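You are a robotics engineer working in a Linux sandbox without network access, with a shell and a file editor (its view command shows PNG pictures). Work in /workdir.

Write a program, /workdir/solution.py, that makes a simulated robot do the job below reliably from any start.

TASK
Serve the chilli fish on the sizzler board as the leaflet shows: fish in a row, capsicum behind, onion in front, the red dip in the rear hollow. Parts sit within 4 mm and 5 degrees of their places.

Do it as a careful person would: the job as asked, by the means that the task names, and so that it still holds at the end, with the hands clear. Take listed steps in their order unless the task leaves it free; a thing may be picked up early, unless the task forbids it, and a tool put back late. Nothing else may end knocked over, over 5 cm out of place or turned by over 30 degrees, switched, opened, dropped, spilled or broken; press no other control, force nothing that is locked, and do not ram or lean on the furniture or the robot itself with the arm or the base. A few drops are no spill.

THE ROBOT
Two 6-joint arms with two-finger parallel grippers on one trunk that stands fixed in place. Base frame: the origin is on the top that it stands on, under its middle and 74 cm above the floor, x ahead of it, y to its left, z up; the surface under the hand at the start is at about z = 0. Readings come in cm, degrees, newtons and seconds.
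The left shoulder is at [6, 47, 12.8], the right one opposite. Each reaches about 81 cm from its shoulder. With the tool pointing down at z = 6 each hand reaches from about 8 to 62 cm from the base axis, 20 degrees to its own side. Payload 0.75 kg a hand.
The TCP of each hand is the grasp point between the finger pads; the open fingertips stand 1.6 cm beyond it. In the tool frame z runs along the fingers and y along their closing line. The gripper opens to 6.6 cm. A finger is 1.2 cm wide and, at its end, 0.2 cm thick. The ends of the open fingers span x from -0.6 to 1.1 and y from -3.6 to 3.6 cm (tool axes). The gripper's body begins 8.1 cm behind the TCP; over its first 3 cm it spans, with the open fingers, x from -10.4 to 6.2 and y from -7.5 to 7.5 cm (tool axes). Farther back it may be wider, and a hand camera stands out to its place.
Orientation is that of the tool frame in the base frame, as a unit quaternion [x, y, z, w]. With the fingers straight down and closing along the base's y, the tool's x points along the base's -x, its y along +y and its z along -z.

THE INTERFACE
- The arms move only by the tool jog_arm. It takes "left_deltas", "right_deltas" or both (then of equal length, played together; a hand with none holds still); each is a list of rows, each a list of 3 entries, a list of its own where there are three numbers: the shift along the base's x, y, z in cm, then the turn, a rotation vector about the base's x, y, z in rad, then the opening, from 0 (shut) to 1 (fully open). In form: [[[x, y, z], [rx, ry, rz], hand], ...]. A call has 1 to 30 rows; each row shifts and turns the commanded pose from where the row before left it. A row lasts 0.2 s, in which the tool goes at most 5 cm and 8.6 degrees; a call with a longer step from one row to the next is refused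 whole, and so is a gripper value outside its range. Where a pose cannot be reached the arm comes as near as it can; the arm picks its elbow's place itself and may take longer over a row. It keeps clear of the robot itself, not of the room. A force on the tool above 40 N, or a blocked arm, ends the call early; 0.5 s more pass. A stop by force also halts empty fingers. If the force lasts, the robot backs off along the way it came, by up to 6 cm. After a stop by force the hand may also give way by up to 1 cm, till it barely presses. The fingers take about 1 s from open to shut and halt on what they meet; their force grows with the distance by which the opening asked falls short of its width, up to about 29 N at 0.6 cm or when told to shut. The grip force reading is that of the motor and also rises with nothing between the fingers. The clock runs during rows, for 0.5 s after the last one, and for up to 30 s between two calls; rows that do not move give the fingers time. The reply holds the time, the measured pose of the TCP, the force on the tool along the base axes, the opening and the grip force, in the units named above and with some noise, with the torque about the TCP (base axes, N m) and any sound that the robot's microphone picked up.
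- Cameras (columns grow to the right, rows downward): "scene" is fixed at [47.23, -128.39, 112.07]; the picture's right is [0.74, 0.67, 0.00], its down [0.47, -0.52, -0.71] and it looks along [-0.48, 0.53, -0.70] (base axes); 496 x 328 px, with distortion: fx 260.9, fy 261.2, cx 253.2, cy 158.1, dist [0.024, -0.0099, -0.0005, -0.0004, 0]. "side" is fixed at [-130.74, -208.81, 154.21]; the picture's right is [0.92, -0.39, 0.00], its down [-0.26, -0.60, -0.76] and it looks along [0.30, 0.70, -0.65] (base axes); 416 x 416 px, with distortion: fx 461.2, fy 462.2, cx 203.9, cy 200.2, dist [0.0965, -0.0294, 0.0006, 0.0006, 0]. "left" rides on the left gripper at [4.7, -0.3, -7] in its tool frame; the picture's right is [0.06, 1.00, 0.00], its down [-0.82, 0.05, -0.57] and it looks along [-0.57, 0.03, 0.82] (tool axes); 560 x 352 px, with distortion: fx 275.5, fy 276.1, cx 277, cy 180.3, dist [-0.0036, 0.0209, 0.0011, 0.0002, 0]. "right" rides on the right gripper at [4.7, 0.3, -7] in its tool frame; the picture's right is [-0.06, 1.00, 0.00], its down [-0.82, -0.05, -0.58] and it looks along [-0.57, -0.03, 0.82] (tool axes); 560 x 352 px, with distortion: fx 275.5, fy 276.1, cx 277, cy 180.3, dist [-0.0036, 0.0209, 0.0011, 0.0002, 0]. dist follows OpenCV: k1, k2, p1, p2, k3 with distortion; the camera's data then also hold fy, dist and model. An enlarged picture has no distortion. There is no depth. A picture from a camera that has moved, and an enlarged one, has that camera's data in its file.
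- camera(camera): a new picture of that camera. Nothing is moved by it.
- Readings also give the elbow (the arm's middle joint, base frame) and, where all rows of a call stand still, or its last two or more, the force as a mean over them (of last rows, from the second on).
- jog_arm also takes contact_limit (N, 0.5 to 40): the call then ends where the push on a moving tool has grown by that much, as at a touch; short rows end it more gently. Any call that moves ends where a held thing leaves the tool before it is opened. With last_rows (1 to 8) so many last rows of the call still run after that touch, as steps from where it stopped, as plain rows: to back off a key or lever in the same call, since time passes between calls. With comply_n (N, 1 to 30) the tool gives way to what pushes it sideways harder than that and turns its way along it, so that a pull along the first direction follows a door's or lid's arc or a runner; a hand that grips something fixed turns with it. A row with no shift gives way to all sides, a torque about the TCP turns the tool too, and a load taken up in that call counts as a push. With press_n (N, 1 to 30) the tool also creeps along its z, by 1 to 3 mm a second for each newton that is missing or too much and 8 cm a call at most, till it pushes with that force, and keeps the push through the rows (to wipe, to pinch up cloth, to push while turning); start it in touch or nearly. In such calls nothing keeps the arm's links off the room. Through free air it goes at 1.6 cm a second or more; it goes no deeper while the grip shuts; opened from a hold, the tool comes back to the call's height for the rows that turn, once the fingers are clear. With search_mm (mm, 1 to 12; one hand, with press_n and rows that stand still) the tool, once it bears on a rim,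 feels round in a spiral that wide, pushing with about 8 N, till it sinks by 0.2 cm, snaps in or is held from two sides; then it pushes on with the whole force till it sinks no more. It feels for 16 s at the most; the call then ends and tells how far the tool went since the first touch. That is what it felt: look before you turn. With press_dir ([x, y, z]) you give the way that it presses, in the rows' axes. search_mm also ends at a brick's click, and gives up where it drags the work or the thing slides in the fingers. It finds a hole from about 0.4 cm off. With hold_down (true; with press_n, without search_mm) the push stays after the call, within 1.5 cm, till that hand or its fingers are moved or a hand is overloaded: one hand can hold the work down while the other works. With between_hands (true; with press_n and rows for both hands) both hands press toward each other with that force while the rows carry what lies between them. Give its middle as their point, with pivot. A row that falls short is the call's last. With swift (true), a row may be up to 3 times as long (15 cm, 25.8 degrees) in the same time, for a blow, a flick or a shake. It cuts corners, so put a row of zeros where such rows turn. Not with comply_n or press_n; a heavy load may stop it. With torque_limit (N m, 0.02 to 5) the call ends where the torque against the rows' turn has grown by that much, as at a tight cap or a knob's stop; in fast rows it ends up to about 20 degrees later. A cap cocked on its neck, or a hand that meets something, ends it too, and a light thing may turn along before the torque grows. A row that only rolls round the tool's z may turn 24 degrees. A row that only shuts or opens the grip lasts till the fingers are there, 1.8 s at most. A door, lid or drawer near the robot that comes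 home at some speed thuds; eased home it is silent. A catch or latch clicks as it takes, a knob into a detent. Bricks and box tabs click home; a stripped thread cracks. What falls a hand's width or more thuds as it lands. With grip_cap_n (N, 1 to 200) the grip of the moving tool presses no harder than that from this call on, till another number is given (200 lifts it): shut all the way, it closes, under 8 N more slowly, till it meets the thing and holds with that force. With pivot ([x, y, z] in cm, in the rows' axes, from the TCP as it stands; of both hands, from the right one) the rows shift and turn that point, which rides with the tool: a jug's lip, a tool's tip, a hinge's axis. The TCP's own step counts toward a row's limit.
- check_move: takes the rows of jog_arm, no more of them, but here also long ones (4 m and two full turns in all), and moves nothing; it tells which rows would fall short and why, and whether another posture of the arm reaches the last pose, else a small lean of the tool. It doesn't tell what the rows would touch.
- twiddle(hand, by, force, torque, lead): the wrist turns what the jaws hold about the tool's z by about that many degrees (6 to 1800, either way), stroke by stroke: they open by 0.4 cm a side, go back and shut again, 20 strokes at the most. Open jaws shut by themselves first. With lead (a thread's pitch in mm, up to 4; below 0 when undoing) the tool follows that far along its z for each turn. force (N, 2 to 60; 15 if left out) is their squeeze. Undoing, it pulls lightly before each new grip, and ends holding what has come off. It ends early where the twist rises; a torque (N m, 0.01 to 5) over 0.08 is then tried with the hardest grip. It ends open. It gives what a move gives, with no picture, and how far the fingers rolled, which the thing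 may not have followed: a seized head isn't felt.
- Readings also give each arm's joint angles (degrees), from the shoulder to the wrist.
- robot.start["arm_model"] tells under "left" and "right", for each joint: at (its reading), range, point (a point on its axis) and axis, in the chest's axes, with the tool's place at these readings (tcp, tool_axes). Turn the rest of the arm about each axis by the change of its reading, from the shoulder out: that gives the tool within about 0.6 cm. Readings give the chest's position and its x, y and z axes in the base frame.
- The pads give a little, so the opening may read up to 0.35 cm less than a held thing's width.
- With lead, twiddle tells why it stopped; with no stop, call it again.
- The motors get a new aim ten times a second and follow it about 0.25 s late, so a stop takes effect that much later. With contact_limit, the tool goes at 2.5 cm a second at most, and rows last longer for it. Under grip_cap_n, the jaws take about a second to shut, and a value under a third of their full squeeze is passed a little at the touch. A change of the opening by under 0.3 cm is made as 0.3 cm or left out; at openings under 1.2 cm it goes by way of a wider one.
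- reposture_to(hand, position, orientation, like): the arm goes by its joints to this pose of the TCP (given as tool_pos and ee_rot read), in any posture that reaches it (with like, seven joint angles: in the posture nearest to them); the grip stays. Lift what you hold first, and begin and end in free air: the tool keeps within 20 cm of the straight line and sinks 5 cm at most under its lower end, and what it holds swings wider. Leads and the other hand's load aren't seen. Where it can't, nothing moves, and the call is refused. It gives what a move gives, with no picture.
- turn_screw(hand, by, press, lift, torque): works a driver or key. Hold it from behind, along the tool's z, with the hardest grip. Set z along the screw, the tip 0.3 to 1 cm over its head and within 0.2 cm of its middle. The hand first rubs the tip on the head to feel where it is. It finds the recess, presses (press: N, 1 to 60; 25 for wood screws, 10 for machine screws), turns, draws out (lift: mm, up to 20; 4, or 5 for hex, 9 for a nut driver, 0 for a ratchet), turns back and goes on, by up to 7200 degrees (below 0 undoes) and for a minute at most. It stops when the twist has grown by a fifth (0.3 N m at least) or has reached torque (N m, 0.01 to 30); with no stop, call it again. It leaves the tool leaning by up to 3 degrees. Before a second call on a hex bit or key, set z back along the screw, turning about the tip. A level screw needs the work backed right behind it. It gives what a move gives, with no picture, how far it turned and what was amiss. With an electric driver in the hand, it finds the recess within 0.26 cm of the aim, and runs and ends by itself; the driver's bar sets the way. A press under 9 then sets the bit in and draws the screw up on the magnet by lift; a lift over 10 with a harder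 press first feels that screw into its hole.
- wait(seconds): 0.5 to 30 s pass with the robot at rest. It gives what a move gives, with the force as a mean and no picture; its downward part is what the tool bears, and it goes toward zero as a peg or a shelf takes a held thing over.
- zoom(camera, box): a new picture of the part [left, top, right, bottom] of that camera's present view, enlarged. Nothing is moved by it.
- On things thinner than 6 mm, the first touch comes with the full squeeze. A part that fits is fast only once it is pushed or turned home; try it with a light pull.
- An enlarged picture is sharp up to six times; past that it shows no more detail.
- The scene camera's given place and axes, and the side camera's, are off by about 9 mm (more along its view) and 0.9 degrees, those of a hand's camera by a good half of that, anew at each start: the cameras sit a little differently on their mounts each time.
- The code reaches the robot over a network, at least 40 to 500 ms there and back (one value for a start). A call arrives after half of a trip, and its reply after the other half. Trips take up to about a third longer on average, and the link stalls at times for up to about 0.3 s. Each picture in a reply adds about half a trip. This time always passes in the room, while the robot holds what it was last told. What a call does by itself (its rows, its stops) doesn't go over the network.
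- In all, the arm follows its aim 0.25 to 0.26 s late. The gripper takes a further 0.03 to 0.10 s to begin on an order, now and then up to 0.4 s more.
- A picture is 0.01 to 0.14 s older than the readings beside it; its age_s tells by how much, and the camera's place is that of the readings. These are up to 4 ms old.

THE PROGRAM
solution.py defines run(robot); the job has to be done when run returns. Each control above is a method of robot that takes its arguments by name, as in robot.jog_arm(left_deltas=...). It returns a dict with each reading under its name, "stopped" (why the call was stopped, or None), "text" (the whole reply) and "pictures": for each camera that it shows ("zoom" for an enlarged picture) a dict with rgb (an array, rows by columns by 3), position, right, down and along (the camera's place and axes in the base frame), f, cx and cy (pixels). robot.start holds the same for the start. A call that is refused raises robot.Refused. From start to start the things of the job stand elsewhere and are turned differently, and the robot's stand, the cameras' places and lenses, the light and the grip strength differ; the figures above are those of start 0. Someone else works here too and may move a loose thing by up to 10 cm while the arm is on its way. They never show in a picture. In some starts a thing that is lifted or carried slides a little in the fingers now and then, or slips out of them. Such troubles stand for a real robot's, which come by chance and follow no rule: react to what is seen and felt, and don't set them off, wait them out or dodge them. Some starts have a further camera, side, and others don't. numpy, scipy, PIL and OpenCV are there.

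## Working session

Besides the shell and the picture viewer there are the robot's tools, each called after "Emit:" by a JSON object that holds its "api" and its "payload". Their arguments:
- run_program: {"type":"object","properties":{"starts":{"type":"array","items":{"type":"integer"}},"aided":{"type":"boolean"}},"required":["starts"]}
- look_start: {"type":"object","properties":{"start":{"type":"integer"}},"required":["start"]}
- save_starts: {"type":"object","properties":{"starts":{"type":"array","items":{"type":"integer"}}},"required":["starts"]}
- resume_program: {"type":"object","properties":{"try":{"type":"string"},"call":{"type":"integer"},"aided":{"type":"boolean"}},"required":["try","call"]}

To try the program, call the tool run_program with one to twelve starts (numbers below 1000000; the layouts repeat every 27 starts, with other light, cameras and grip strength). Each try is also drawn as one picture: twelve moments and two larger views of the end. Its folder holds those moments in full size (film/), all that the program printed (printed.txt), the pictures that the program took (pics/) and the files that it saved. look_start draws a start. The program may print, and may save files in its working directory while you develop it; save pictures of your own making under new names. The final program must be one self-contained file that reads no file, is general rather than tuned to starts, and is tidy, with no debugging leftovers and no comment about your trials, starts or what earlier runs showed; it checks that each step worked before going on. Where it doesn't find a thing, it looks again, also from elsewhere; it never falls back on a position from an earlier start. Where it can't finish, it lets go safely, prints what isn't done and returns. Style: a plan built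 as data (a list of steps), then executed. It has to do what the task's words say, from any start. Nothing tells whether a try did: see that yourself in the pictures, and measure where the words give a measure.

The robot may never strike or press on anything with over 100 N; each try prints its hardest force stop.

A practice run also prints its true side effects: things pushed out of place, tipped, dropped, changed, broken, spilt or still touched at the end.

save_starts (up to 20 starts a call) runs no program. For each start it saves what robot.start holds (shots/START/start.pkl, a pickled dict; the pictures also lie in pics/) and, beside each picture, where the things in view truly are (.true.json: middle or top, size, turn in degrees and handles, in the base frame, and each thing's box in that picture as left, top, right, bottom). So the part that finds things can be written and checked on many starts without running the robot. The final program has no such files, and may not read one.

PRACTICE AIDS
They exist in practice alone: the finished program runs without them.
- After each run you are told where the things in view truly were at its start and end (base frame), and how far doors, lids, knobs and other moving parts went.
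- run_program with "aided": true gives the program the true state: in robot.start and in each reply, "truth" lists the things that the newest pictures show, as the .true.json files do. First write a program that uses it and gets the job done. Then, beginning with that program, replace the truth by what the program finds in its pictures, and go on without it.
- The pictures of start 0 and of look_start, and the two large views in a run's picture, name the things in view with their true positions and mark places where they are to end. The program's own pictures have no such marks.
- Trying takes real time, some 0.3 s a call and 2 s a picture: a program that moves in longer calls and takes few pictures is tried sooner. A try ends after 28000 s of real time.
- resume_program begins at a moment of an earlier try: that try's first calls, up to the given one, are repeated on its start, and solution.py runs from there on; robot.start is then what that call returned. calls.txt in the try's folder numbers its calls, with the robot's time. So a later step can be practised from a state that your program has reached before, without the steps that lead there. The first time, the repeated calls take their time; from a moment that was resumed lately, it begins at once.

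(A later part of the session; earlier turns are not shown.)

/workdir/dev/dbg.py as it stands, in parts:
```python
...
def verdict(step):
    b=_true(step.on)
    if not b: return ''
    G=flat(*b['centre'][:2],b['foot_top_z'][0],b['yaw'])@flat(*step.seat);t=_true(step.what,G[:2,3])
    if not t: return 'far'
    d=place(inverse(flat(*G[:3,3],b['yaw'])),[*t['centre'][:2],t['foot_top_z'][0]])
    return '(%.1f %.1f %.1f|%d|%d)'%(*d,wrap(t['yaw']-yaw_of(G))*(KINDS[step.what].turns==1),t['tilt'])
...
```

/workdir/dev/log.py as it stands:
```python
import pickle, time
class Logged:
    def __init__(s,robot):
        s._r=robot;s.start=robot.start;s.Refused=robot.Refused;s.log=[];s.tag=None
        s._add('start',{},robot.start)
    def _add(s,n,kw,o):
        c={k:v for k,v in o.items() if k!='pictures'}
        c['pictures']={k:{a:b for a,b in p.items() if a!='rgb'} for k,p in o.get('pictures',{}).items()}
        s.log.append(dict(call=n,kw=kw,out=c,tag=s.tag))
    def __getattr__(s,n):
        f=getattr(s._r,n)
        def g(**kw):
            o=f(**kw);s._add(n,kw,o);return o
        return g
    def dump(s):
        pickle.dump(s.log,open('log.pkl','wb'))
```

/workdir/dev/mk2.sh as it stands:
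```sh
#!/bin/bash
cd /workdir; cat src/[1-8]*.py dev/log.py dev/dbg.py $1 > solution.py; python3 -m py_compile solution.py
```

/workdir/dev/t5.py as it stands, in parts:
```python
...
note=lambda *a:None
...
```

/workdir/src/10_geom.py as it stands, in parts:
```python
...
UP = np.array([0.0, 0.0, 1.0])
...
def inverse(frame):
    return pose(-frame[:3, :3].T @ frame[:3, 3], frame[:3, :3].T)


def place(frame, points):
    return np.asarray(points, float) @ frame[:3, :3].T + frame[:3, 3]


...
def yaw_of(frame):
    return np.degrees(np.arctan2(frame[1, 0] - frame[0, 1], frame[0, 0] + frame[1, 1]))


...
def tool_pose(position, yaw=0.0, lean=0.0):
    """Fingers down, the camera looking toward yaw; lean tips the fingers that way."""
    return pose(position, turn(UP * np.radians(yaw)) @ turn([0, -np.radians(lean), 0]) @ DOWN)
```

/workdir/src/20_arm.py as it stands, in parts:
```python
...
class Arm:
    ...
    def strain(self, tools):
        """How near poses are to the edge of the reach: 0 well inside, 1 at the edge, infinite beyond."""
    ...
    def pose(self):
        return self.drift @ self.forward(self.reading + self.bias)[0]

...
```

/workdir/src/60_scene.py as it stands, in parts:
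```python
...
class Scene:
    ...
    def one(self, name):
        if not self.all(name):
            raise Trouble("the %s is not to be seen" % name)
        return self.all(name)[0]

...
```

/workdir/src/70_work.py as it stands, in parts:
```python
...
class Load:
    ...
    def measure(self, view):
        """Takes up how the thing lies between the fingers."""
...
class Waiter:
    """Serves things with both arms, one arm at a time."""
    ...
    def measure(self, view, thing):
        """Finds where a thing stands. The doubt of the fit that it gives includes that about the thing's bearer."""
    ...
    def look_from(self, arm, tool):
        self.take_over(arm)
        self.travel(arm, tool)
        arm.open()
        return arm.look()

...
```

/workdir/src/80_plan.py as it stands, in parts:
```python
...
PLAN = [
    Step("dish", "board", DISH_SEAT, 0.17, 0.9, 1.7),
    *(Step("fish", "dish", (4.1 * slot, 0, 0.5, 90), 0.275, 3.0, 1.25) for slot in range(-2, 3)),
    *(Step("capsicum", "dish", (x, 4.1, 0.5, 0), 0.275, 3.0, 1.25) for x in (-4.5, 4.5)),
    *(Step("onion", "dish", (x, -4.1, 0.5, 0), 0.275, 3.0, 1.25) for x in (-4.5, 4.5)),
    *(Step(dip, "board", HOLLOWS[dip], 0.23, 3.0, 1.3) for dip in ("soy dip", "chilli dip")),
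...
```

```bash
cd /workdir; cat > dev/x15.py <<'E'
PLAN[:]=[s for s in PLAN if s.what in('dish',)]
_leave=Waiter.leave
def _lv(s):
    thing=s.scene.one('dish');f0=thing.frame.copy();B=s.scene.one('board').frame
    length=np.ptp(thing.kind.cloud,axis=0)[0];spot=place(thing.frame,UP)
    for dist in (28,):
      for rel in (90,0,270,180):
        for arm in s.arms:
            C=[]
            for d in(-15,0,15):
                for lean in(-16,-8,0,10,20,30):
                    tool=tool_pose(spot,yaw_of(f0)+rel+d,lean)@pose(-arm.mount[:3,3]-dist*np.array([-.3,0,.95]))
                    C.append((2*arm.strain(tool)+abs(lean+14)/15+abs(d)/20,lean,d,tool))
            c,lean,d,tool=min(C,key=lambda c:c[0])
            if np.isinf(c): note('VIEW',rel,arm.side,'none');continue
            thing.frame=f0.copy();keep=s.served;s.served={}
            try:
                v=s.look_from(arm,tool);found=s.measure(v,thing);p=inverse(B)@thing.frame
                note('VIEW',rel,arm.side,'lean',lean,'d',d,'cost %.1f'%c,'doubt %.2f'%found.doubt,'pos %.2f %.2f yaw %.2f'%(p[0,3]+4.5,p[1,3]-2.6,yaw_of(p)),verdict(PLAN[0]),'pic',len(arm.robot.log)-1)
            except Trouble as t: note('VIEW',rel,arm.side,t)
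            s.served=keep
    thing.frame=f0;_leave(s)
Waiter.leave=_lv
E
dev/mk2.sh dev/x15.py
```

```text
(no output)
```

Emit:
{"api": "run_program", "payload": {"starts": [1101,1095,1085,1086,1088,1103], "aided": true}}

```text
start 1101: the program ran to its end; ended at 251 s after 138 calls; force stops 0; side effects: none; picture: runs/031_start1101/film.png
truly, at the start (base frame, cm): wooden sizzler board middle [38.3, 3.0, 1.0], turned -88.0 degrees; black sizzler dish middle [36.5, 42.4, 1.4], turned -1.0 degrees; glazed chilli fish piece middle [27.0, -23.3, 1.6], turned -10.0 degrees; glazed chilli fish piece middle [32.5, -30.2, 1.6], turned -37.0 degrees; glazed chilli fish piece middle [28.5, -38.8, 1.6], turned 71.0 degrees; glazed chilli fish piece middle [34.3, -23.5, 1.6], turned 10.0 degrees; glazed chilli fish piece middle [48.7, -30.4, 1.6], turned 52.0 degrees; capsicum chunk middle [42.5, -25.4, 1.3], turned -39.0 degrees; capsicum chunk middle [39.7, -31.7, 1.3], turned 97.0 degrees; red onion chunk middle [49.7, -21.2, 1.3], turned 153.0 degrees; red onion chunk middle [43.3, -44.1, 0.9], turned -135.0 degrees; glass of chilli dip middle [46.2, 30.8, 2.1], turned -91.0 degrees; glass of soy dip middle [37.2, 30.9, 2.1], turned -91.0 degrees; lime half middle [27.9, 31.0, 1.5], turned -91.0 degrees; black handled serving spoon middle [42.0, -38.3, 1.1], turned -180.0 degrees; white food tray middle [37.5, -30.5, 0.7], turned -90.0 degrees
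truly, at the end (base frame, cm): wooden sizzler board middle [38.4, 3.0, 1.0], turned -88.0 degrees; black sizzler dish middle [40.9, 7.5, 2.4], turned -89.0 degrees; glazed chilli fish piece middle [27.0, -23.3, 1.6], turned -10.0 degrees; glazed chilli fish piece middle [32.5, -30.2, 1.6], turned -37.0 degrees; glazed chilli fish piece middle [28.5, -38.8, 1.6], turned 71.0 degrees; glazed chilli fish piece middle [34.3, -23.5, 1.6], turned 10.0 degrees; glazed chilli fish piece middle [48.7, -30.4, 1.6], turned 52.0 degrees; capsicum chunk middle [42.5, -25.4, 1.3], turned -39.0 degrees; capsicum chunk middle [39.7, -31.7, 1.3], turned 97.0 degrees; red onion chunk middle [49.7, -21.2, 1.3], turned 153.0 degrees; red onion chunk middle [43.3, -44.1, 0.9], turned -135.0 degrees; glass of chilli dip middle [46.2, 30.8, 2.1], turned -91.0 degrees; glass of soy dip middle [37.2, 30.9, 2.1], turned -91.0 degrees; lime half middle [27.9, 31.0, 1.5], turned -91.0 degrees; black handled serving spoon middle [42.0, -38.3, 1.1], turned -180.0 degrees; grey serving tray middle [36.5, 38.8, 0.7], turned -91.0 degrees

start 1095: the program ran to its end; ended at 240 s after 135 calls; force stops 0; side effects: none; picture: runs/031_start1095/film.png
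truly, at the start (base frame, cm): wooden sizzler board middle [35.6, 13.5, 1.0], turned -91.0 degrees; black sizzler dish middle [38.1, 54.9, 1.4], turned -3.0 degrees; glazed chilli fish piece middle [27.2, -16.0, 1.6], turned -12.0 degrees; glazed chilli fish piece middle [27.2, -22.4, 1.6], turned 13.0 degrees; glazed chilli fish piece middle [26.9, -29.0, 1.6], turned -22.0 degrees; glazed chilli fish piece middle [34.5, -16.4, 1.6], turned 8.0 degrees; glazed chilli fish piece middle [35.7, -22.2, 1.6], turned -106.0 degrees; capsicum chunk middle [40.2, -13.5, 1.3], turned -108.0 degrees; capsicum chunk middle [41.0, -22.6, 1.3], turned -102.0 degrees; red onion chunk middle [47.7, -16.3, 1.3], turned -77.0 degrees; red onion chunk middle [47.5, -22.8, 1.3], turned -102.0 degrees; glass of chilli dip middle [47.3, 42.9, 2.1], turned -93.0 degrees; glass of soy dip middle [38.3, 43.4, 2.1], turned -93.0 degrees; black handled serving spoon middle [41.8, -31.4, 1.1], turned 178.0 degrees; sizzler leaflet middle [62.7, 14.6, 13.3], turned -92.0 degrees; white food tray middle [37.5, -23.5, 0.7], turned -92.0 degrees
truly, at the end (base frame, cm): wooden sizzler board middle [35.6, 13.5, 1.0], turned -91.0 degrees; black sizzler dish middle [38.4, 17.8, 2.4], turned -91.0 degrees; glazed chilli fish piece middle [27.2, -16.0, 1.6], turned -12.0 degrees; glazed chilli fish piece middle [27.2, -22.4, 1.6], turned 13.0 degrees; glazed chilli fish piece middle [26.9, -29.0, 1.6], turned -22.0 degrees; glazed chilli fish piece middle [34.5, -16.4, 1.6], turned 8.0 degrees; glazed chilli fish piece middle [35.7, -22.2, 1.6], turned -106.0 degrees; capsicum chunk middle [40.2, -13.5, 1.3], turned -108.0 degrees; capsicum chunk middle [41.0, -22.6, 1.3], turned -102.0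 degrees; red onion chunk middle [47.7, -16.3, 1.3], turned -77.0 degrees; red onion chunk middle [47.5, -22.8, 1.3], turned -102.0 degrees; glass of chilli dip middle [47.3, 42.9, 2.1], turned -93.0 degrees; glass of soy dip middle [38.3, 43.4, 2.1], turned -93.0 degrees; lime half middle [29.1, 43.8, 1.5], turned -93.0 degrees; black handled serving spoon middle [41.8, -31.4, 1.1], turned 178.0 degrees; yellow napkin middle [36.1, -46.0, 0.6], its own corners [[28.7, -45.8, 0.1], [18.4, -55.4, 0.2], [37.1, -39.7, 0.2], [55.5, -39.3, 0.9]], 54% lying open

start 1085: the program ran to its end; ended at 236 s after 131 calls; force stops 0; side effects: none; picture: runs/031_start1085/film.png
truly, at the start (base frame, cm): wooden sizzler board middle [36.1, 8.1, 1.0], turned -87.0 degrees; black sizzler dish middle [38.2, 49.4, 1.4], turned -10.0 degrees; glazed chilli fish piece middle [28.4, -21.1, 1.6], turned -11.0 degrees; glazed chilli fish piece middle [28.5, -27.5, 1.6], turned 14.0 degrees; glazed chilli fish piece middle [28.2, -34.1, 1.6], turned -21.0 degrees; glazed chilli fish piece middle [35.7, -21.4, 1.6], turned 9.0 degrees; glazed chilli fish piece middle [35.8, -27.9, 1.6], turned -6.0 degrees; capsicum chunk middle [42.4, -21.0, 1.3], turned -76.0 degrees; capsicum chunk middle [42.3, -27.5, 1.3], turned -101.0 degrees; red onion chunk middle [48.9, -21.1, 1.3], turned -76.0 degrees; red onion chunk middle [48.8, -27.6, 1.3], turned -101.0 degrees; glass of chilli dip middle [45.9, 36.5, 2.1], turned -100.0 degrees; glass of soy dip middle [37.1, 38.0, 2.1], turned -100.0 degrees; black handled serving spoon middle [43.2, -36.3, 1.1], turned 179.0 degrees; white food tray middle [38.8, -28.5, 0.7], turned -91.0 degrees; sizzler leaflet middle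 [63.5, 8.0, 13.3], turned -90.0 degrees
truly, at the end (base frame, cm): wooden sizzler board middle [36.1, 8.1, 1.0], turned -86.0 degrees; black sizzler dish middle [38.4, 12.7, 2.4], turned -87.0 degrees; glazed chilli fish piece middle [28.4, -21.1, 1.6], turned -11.0 degrees; glazed chilli fish piece middle [28.5, -27.5, 1.6], turned 14.0 degrees; glazed chilli fish piece middle [28.2, -34.1, 1.6], turned -21.0 degrees; glazed chilli fish piece middle [35.7, -21.4, 1.6], turned 9.0 degrees; glazed chilli fish piece middle [35.8, -27.9, 1.6], turned -6.0 degrees; capsicum chunk middle [42.4, -21.0, 1.3], turned -76.0 degrees; capsicum chunk middle [42.3, -27.5, 1.3], turned -101.0 degrees; red onion chunk middle [48.9, -21.1, 1.3], turned -76.0 degrees; red onion chunk middle [48.8, -27.6, 1.3], turned -101.0 degrees; glass of chilli dip middle [45.9, 36.5, 2.1], turned -100.0 degrees; glass of soy dip middle [37.1, 38.0, 2.1], turned -100.0 degrees; lime half middle [27.9, 39.5, 1.5], turned -100.0 degrees; black handled serving spoon middle [43.2, -36.3, 1.1], turned 179.0 degrees; grey serving tray middle [37.6, 45.9, 0.7], turned -100.0 degrees

start 1086: the program ran to its end; ended at 325 s after 165 calls; force stops 0; side effects: none; picture: runs/031_start1086/film.png
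truly, at the start (base frame, cm): wooden sizzler board middle [31.6, -1.9, 1.0], turned -94.0 degrees; black sizzler dish middle [33.0, 36.9, 1.4], turned 1.0 degrees; glazed chilli fish piece middle [22.9, -30.6, 1.6], turned -9.0 degrees; glazed chilli fish piece middle [23.2, -37.0, 1.6], turned 16.0 degrees; glazed chilli fish piece middle [23.2, -43.6, 1.6], turned -19.0 degrees; glazed chilli fish piece middle [30.2, -30.6, 1.6], turned 11.0 degrees; glazed chilli fish piece middle [30.5, -37.1, 1.6], turned -4.0 degrees; capsicum chunk middle [36.9, -30.0, 1.3], turned -74.0 degrees; capsicum chunk middle [38.2, -36.5, 1.3], turned -168.0 degrees; red onion chunk middle [42.8, -29.3, 1.3], turned -122.0 degrees; red onion chunk middle [43.5, -36.4, 1.3], turned -99.0 degrees; glass of chilli dip middle [42.9, 25.5, 2.1], turned -89.0 degrees; glass of soy dip middle [33.9, 25.4, 2.1], turned -89.0 degrees; lime half middle [24.6, 25.3, 1.5], turned -89.0 degrees; black handled serving spoon middle [38.2, -45.3, 1.1], turned -179.0 degrees; grey serving tray middle [33.0, 33.3, 0.7], turned -89.0 degrees
truly, at the end (base frame, cm): wooden sizzler board middle [31.6, -1.9, 1.0], turned -94.0 degrees; black sizzler dish middle [34.5, 2.3, 2.4], turned -94.0 degrees; glazed chilli fish piece middle [22.9, -30.6, 1.6], turned -9.0 degrees; glazed chilli fish piece middle [23.2, -37.0, 1.6], turned 16.0 degrees; glazed chilli fish piece middle [23.2, -43.6, 1.6], turned -19.0 degrees; glazed chilli fish piece middle [30.2, -30.6, 1.6], turned 11.0 degrees; glazed chilli fish piece middle [30.5, -37.1, 1.6], turned -4.0 degrees; capsicum chunk middle [36.9, -30.0, 1.3], turned -74.0 degrees; capsicum chunk middle [38.2, -36.5, 1.3], turned -168.0 degrees; red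 onion chunk middle [42.8, -29.3, 1.3], turned -122.0 degrees; red onion chunk middle [43.5, -36.4, 1.3], turned -99.0 degrees; glass of chilli dip middle [42.9, 25.5, 2.1], turned -89.0 degrees; glass of soy dip middle [33.9, 25.4, 2.1], turned -89.0 degrees; lime half middle [24.6, 25.3, 1.5], turned -89.0 degrees; black handled serving spoon middle [38.2, -45.3, 1.1], turned -179.0 degrees; white food tray middle [33.5, -37.6, 0.7], turned -89.0 degrees

start 1088: the program ran to its end; ended at 360 s after 161 calls; force stops 0; side effects: none; picture: runs/031_start1088/film.png
truly, at the start (base frame, cm): wooden sizzler board middle [30.1, -2.9, 1.0], turned -92.0 degrees; black sizzler dish middle [33.6, 38.7, 1.4], turned -10.0 degrees; glazed chilli fish piece middle [22.0, -28.3, 1.6], turned -10.0 degrees; glazed chilli fish piece middle [22.2, -34.7, 1.6], turned 15.0 degrees; glazed chilli fish piece middle [22.0, -41.3, 1.6], turned -20.0 degrees; glazed chilli fish piece middle [29.3, -28.5, 1.6], turned 10.0 degrees; glazed chilli fish piece middle [29.5, -35.0, 1.6], turned -5.0 degrees; capsicum chunk middle [42.9, -35.5, 1.3], turned 78.0 degrees; capsicum chunk middle [33.5, -49.2, 0.9], turned -109.0 degrees; red onion chunk middle [35.3, -25.4, 1.3], turned -151.0 degrees; red onion chunk middle [36.9, -35.2, 1.3], turned 178.0 degrees; glass of chilli dip middle [41.2, 25.6, 2.1], turned -100.0 degrees; glass of soy dip middle [32.4, 27.2, 2.1], turned -100.0 degrees; lime half middle [23.2, 28.9, 1.5], turned -100.0 degrees; black handled serving spoon middle [37.0, -43.3, 1.1], turned -180.0 degrees; white food tray middle [32.5, -35.5, 0.7], turned -90.0 degrees
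truly, at the end (base frame, cm): wooden sizzler board middle [30.1, -2.9, 1.0], turned -92.0 degrees; black sizzler dish middle [32.8, 1.6, 2.4], turned -91.0 degrees; glazed chilli fish piece middle [22.0, -28.3, 1.6], turned -10.0 degrees; glazed chilli fish piece middle [22.2, -34.7, 1.6], turned 15.0 degrees; glazed chilli fish piece middle [22.0, -41.3, 1.6], turned -20.0 degrees; glazed chilli fish piece middle [29.3, -28.5, 1.6], turned 10.0 degrees; glazed chilli fish piece middle [29.5, -35.0, 1.6], turned -5.0 degrees; capsicum chunk middle [42.9, -35.5, 1.3], turned 78.0 degrees; capsicum chunk middle [33.5, -49.2, 0.9], turned -109.0 degrees; red onion chunk middle [35.3, -25.4, 1.3], turned -151.0 degrees; red onion chunk middle [36.9, -35.2, 1.3], turned 178.0 degrees; glass of chilli dip middle [41.2, 25.6, 2.1], turned -100.0 degrees; glass of soy dip middle [32.4, 27.2, 2.1], turned -100.0 degrees; lime half middle [23.2, 28.8, 1.5], turned -100.0 degrees; black handled serving spoon middle [37.0, -43.3, 1.1], turned -180.0 degrees; white food tray middle [32.5, -35.5, 0.7], turned -90.0 degrees

start 1103: the program ran to its end; ended at 256 s after 148 calls; force stops 0; side effects: none; picture: runs/031_start1103/film.png
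truly, at the start (base frame, cm): wooden sizzler board middle [35.0, 3.7, 1.0], turned -95.0 degrees; black sizzler dish middle [38.2, 42.5, 1.4], turned 2.0 degrees; glazed chilli fish piece middle [27.2, -29.7, 1.6], turned 15.0 degrees; glazed chilli fish piece middle [26.9, -40.0, 1.6], turned -174.0 degrees; glazed chilli fish piece middle [34.5, -22.8, 1.6], turned 126.0 degrees; glazed chilli fish piece middle [36.9, -29.6, 1.6], turned 156.0 degrees; capsicum chunk middle [41.0, -23.0, 1.3], turned -75.0 degrees; capsicum chunk middle [49.2, -33.1, 1.3], turned 82.0 degrees; red onion chunk middle [49.8, -21.0, 1.3], turned 158.0 degrees; red onion chunk middle [46.4, -26.9, 1.3], turned -94.0 degrees; glass of chilli dip middle [48.3, 31.4, 2.1], turned -88.0 degrees; glass of soy dip middle [39.3, 31.1, 2.1], turned -88.0 degrees; lime half middle [30.0, 30.8, 1.5], turned -88.0 degrees; black handled serving spoon middle [42.0, -38.3, 1.1], turned 180.0 degrees; white food tray middle [37.5, -30.5, 0.7], turned -90.0 degrees; sizzler leaflet middle [63.5, 3.0, 13.3], turned -90.0 degrees
truly, at the end (base frame, cm): wooden sizzler board middle [35.0, 3.7, 1.0], turned -95.0 degrees; black sizzler dish middle [38.0, 7.8, 2.4], turned -95.0 degrees; glazed chilli fish piece middle [27.0, -23.3, 1.6], turned -10.0 degrees; glazed chilli fish piece middle [27.2, -29.7, 1.6], turned 15.0 degrees; glazed chilli fish piece middle [26.9, -40.0, 1.6], turned -174.0 degrees; glazed chilli fish piece middle [34.5, -22.8, 1.6], turned 126.0 degrees; glazed chilli fish piece middle [36.9, -29.6, 1.6], turned 156.0 degrees; capsicum chunk middle [49.2, -33.1, 1.3], turned 82.0 degrees; red onion chunk middle [49.8, -21.0, 1.3], turned 158.0 degrees; red onion chunk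 middle [46.4, -26.9, 1.3], turned -94.0 degrees; glass of chilli dip middle [48.3, 31.4, 2.1], turned -88.0 degrees; glass of soy dip middle [39.3, 31.1, 2.1], turned -88.0 degrees; lime half middle [30.0, 30.8, 1.5], turned -88.0 degrees; black handled serving spoon middle [42.0, -38.3, 1.1], turned 180.0 degrees; grey serving tray middle [38.3, 38.9, 0.7], turned -88.0 degrees; white food tray middle [37.5, -30.5, 0.7], turned -90.0 degrees
```

```bash
cd /workdir && grep -E "VIEW|CHECK" runs/031_*/notes.txt | cut -c1-220 | head -120
```

```text
runs/031_start1085/notes.txt:CHECK dish 0 36.72 76.9 t=86 far
runs/031_start1085/notes.txt:CHECK dish 1 0.17 -0.2 t=191 (0.1 0.0 0.0|-1|0)
runs/031_start1085/notes.txt:CHECK dish 0 0.17 -0.2 t=192 (0.1 0.0 0.0|-1|0)
runs/031_start1085/notes.txt:VIEW 90 left lean -8 d 0 cost 0.9 doubt 0.09 pos 0.14 -0.12 yaw -0.25 (0.1 0.0 0.0|-1|0) pic 120
runs/031_start1085/notes.txt:VIEW 90 right none
runs/031_start1085/notes.txt:VIEW 0 left lean 0 d 0 cost 0.9 doubt 0.10 pos 0.14 -0.11 yaw -0.27 (0.1 0.0 0.0|-1|0) pic 122
runs/031_start1085/notes.txt:VIEW 0 right none
runs/031_start1085/notes.txt:VIEW 270 left lean -16 d 0 cost 0.1 doubt 0.07 pos 0.09 -0.13 yaw -0.17 (0.1 0.0 0.0|-1|0) pic 124
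runs/031_start1085/notes.txt:VIEW 270 right none
runs/031_start1085/notes.txt:VIEW 180 left lean -16 d 0 cost 0.1 doubt 0.05 pos 0.09 -0.10 yaw -0.27 (0.1 0.0 0.0|-1|0) pic 127
runs/031_start1085/notes.txt:VIEW 180 right lean 30 d 0 cost 2.9 doubt 0.18 pos -0.12 -0.11 yaw -0.03 (0.1 0.0 0.0|-1|0) pic 130
runs/031_start1086/notes.txt:CHECK dish 0 34.51 94.7 t=86 far
runs/031_start1086/notes.txt:CHECK dish 1 0.08 -1.2 t=207 (0.0 0.1 0.0|-1|0)
runs/031_start1086/notes.txt:CHECK dish 2 0.11 0.5 t=246 (0.1 -0.0 0.0|0|0)
runs/031_start1086/notes.txt:CHECK dish 0 0.11 0.5 t=247 (0.1 -0.0 0.0|0|0)
runs/031_start1086/notes.txt:VIEW 90 left lean 10 d 0 cost 1.7 doubt 0.19 pos 0.17 -0.03 yaw 0.33 (0.1 -0.0 0.0|0|0) pic 145
runs/031_start1086/notes.txt:VIEW 90 right lean 10 d 15 cost 3.1 doubt 0.10 pos 0.06 0.11 yaw 0.43 (0.1 -0.0 0.0|0|0) pic 148
runs/031_start1086/notes.txt:VIEW 0 left lean 10 d 0 cost 1.6 doubt 0.12 pos 0.14 0.00 yaw 0.44 (0.1 -0.0 0.0|0|0) pic 151
runs/031_start1086/notes.txt:VIEW 0 right lean -16 d 0 cost 1.4 doubt 0.06 pos 0.07 0.01 yaw 0.46 (0.1 -0.0 0.0|0|0) pic 154
runs/031_start1086/notes.txt:VIEW 270 left lean -16 d 0 cost 1.0 doubt 0.07 pos 0.10 -0.01 yaw 0.49 (0.1 -0.0 0.0|0|0) pic 158
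runs/031_start1086/notes.txt:VIEW 270 right none
runs/031_start1086/notes.txt:VIEW 180 left lean -16 d 0 cost 0.3 doubt 0.05 pos 0.09 0.01 yaw 0.46 (0.1 -0.0 0.0|0|0) pic 161
runs/031_start1086/notes.txt:VIEW 180 right lean 10 d 0 cost 1.7 doubt 0.11 pos -0.03 0.00 yaw 0.47 (0.1 -0.0 0.0|0|0) pic 164
runs/031_start1088/notes.txt:CHECK dish 0 37.18 82.0 t=91 far
runs/031_start1088/notes.txt:CHECK dish 1 0.41 -2.6 t=215 (-0.1 0.3 0.0|-3|2)
runs/031_start1088/notes.txt:CHECK dish 2 0.13 0.7 t=257 (-0.1 -0.1 0.0|1|0)
runs/031_start1088/notes.txt:CHECK dish 0 0.11 0.7 t=259 (-0.1 -0.1 0.0|1|0)
runs/031_start1088/notes.txt:VIEW 90 left lean 10 d 0 cost 1.9 doubt 0.30 pos -0.07 -0.06 yaw 0.65 (-0.1 -0.1 0.0|1|0) pic 135
runs/031_start1088/notes.txt:VIEW 90 right lean 10 d 0 cost 2.9 doubt 0.17 pos -0.10 0.11 yaw 0.52 (-0.1 -0.1 0.0|1|0) pic 138
runs/031_start1088/notes.txt:VIEW 0 left lean 10 d 0 cost 1.6 doubt 0.13 pos -0.63 -0.07 yaw 0.61 (-0.1 -0.1 0.0|1|0) pic 141
runs/031_start1088/notes.txt:VIEW 0 right lean -16 d 0 cost 0.6 doubt 0.06 pos -0.20 -0.04 yaw 0.69 (-0.1 -0.1 0.0|1|0) pic 144
runs/031_start1088/notes.txt:VIEW 270 left lean -16 d 0 cost 0.6 doubt 0.07 pos -0.09 -0.06 yaw 0.75 (-0.1 -0.1 0.0|1|0) pic 148
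runs/031_start1088/notes.txt:VIEW 270 right lean -16 d 15 cost 2.6 doubt 0.05 pos -0.11 -0.04 yaw 0.62 (-0.1 -0.1 0.0|1|0) pic 153
runs/031_start1088/notes.txt:VIEW 180 left lean -16 d 0 cost 0.2 doubt 0.06 pos -0.09 -0.05 yaw 0.56 (-0.1 -0.1 0.0|1|0) pic 157
runs/031_start1088/notes.txt:VIEW 180 right lean 10 d 0 cost 1.6 doubt 0.11 pos -0.24 -0.05 yaw 0.56 (-0.1 -0.1 0.0|1|0) pic 160
runs/031_start1095/notes.txt:CHECK dish 0 36.98 88.2 t=84 far
runs/031_start1095/notes.txt:CHECK dish 1 0.14 0.1 t=193 (0.2 0.1 0.0|0|0)
runs/031_start1095/notes.txt:CHECK dish 0 0.15 0.1 t=197 (0.2 0.1 0.0|0|0)
runs/031_start1095/notes.txt:VIEW 90 left lean -8 d 0 cost 0.4 doubt 0.21 pos 0.14 0.06 yaw 0.05 (0.2 0.1 0.0|0|0) pic 124
runs/031_start1095/notes.txt:VIEW 90 right none
runs/031_start1095/notes.txt:VIEW 0 left lean -8 d 0 cost 0.4 doubt 0.08 pos 0.14 0.13 yaw 0.00 (0.2 0.1 0.0|0|0) pic 126
runs/031_start1095/notes.txt:VIEW 0 right none
runs/031_start1095/notes.txt:VIEW 270 left lean -16 d 0 cost 0.1 doubt 0.06 pos 0.12 0.14 yaw 0.13 (0.2 0.1 0.0|0|0) pic 128
runs/031_start1095/notes.txt:VIEW 270 right none
runs/031_start1095/notes.txt:VIEW 180 left lean -16 d 0 cost 0.1 doubt 0.05 pos 0.12 0.16 yaw 0.08 (0.2 0.1 0.0|0|0) pic 131
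runs/031_start1095/notes.txt:VIEW 180 right lean 30 d 0 cost 3.4 doubt 0.18 pos -0.07 0.08 yaw 0.53 (0.2 0.1 0.0|0|0) pic 134
runs/031_start1101/notes.txt:CHECK dish 0 35.12 87.4 t=87 far
runs/031_start1101/notes.txt:CHECK dish 1 0.10 -0.4 t=191 (0.1 0.1 0.0|-1|0)
runs/031_start1101/notes.txt:CHECK dish 0 0.12 -0.3 t=193 (0.1 0.1 0.0|-1|0)
runs/031_start1101/notes.txt:VIEW 90 left lean 10 d 0 cost 1.6 doubt 0.20 pos 0.13 0.10 yaw -0.44 (0.1 0.1 0.0|-1|0) pic 123
runs/031_start1101/notes.txt:VIEW 90 right lean 20 d 15 cost 4.6 doubt 0.19 pos 0.00 0.08 yaw -0.35 (0.1 0.1 0.0|-1|0) pic 126
runs/031_start1101/notes.txt:VIEW 0 left lean 10 d 0 cost 1.6 doubt 0.13 pos -0.07 -0.01 yaw -0.39 (0.1 0.1 0.0|-1|0) pic 129
runs/031_start1101/notes.txt:VIEW 0 right none
runs/031_start1101/notes.txt:VIEW 270 left lean -16 d 0 cost 0.5 doubt 0.08 pos 0.05 -0.00 yaw -0.32 (0.1 0.1 0.0|-1|0) pic 131
runs/031_start1101/notes.txt:VIEW 270 right none
runs/031_start1101/notes.txt:VIEW 180 left lean -16 d 0 cost 0.2 doubt 0.06 pos 0.09 0.06 yaw -0.50 (0.1 0.1 0.0|-1|0) pic 134
runs/031_start1101/notes.txt:VIEW 180 right lean 30 d 0 cost 2.9 doubt 0.19 pos -0.25 -0.03 yaw -0.13 (0.1 0.1 0.0|-1|0) pic 137
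runs/031_start1103/notes.txt:CHECK dish 0 34.71 96.7 t=80 far
runs/031_start1103/notes.txt:CHECK dish 1 0.26 -0.6 t=181 (0.1 0.2 0.0|0|0)
runs/031_start1103/notes.txt:CHECK dish 2 0.11 0.2 t=213 (0.2 0.0 0.0|0|0)
runs/031_start1103/notes.txt:CHECK dish 0 0.11 0.2 t=214 (0.2 0.0 0.0|0|0)
runs/031_start1103/notes.txt:VIEW 90 left lean 0 d 0 cost 1.2 doubt 0.14 pos 0.10 0.08 yaw 0.20 (0.2 0.0 0.0|0|0) pic 137
runs/031_start1103/notes.txt:VIEW 90 right none
runs/031_start1103/notes.txt:VIEW 0 left lean 0 d 0 cost 1.2 doubt 0.11 pos 0.10 0.03 yaw 0.14 (0.2 0.0 0.0|0|0) pic 139
runs/031_start1103/notes.txt:VIEW 0 right none
runs/031_start1103/notes.txt:VIEW 270 left lean -16 d 0 cost 0.1 doubt 0.06 pos 0.10 0.02 yaw 0.23 (0.2 0.0 0.0|0|0) pic 141
runs/031_start1103/notes.txt:VIEW 270 right none
runs/031_start1103/notes.txt:VIEW 180 left lean -16 d 0 cost 0.1 doubt 0.05 pos 0.11 0.03 yaw 0.14 (0.2 0.0 0.0|0|0) pic 144
runs/031_start1103/notes.txt:VIEW 180 right lean 20 d 0 cost 2.3 doubt 0.14 pos 0.01 0.02 yaw 0.16 (0.2 0.0 0.0|0|0) pic 147
```

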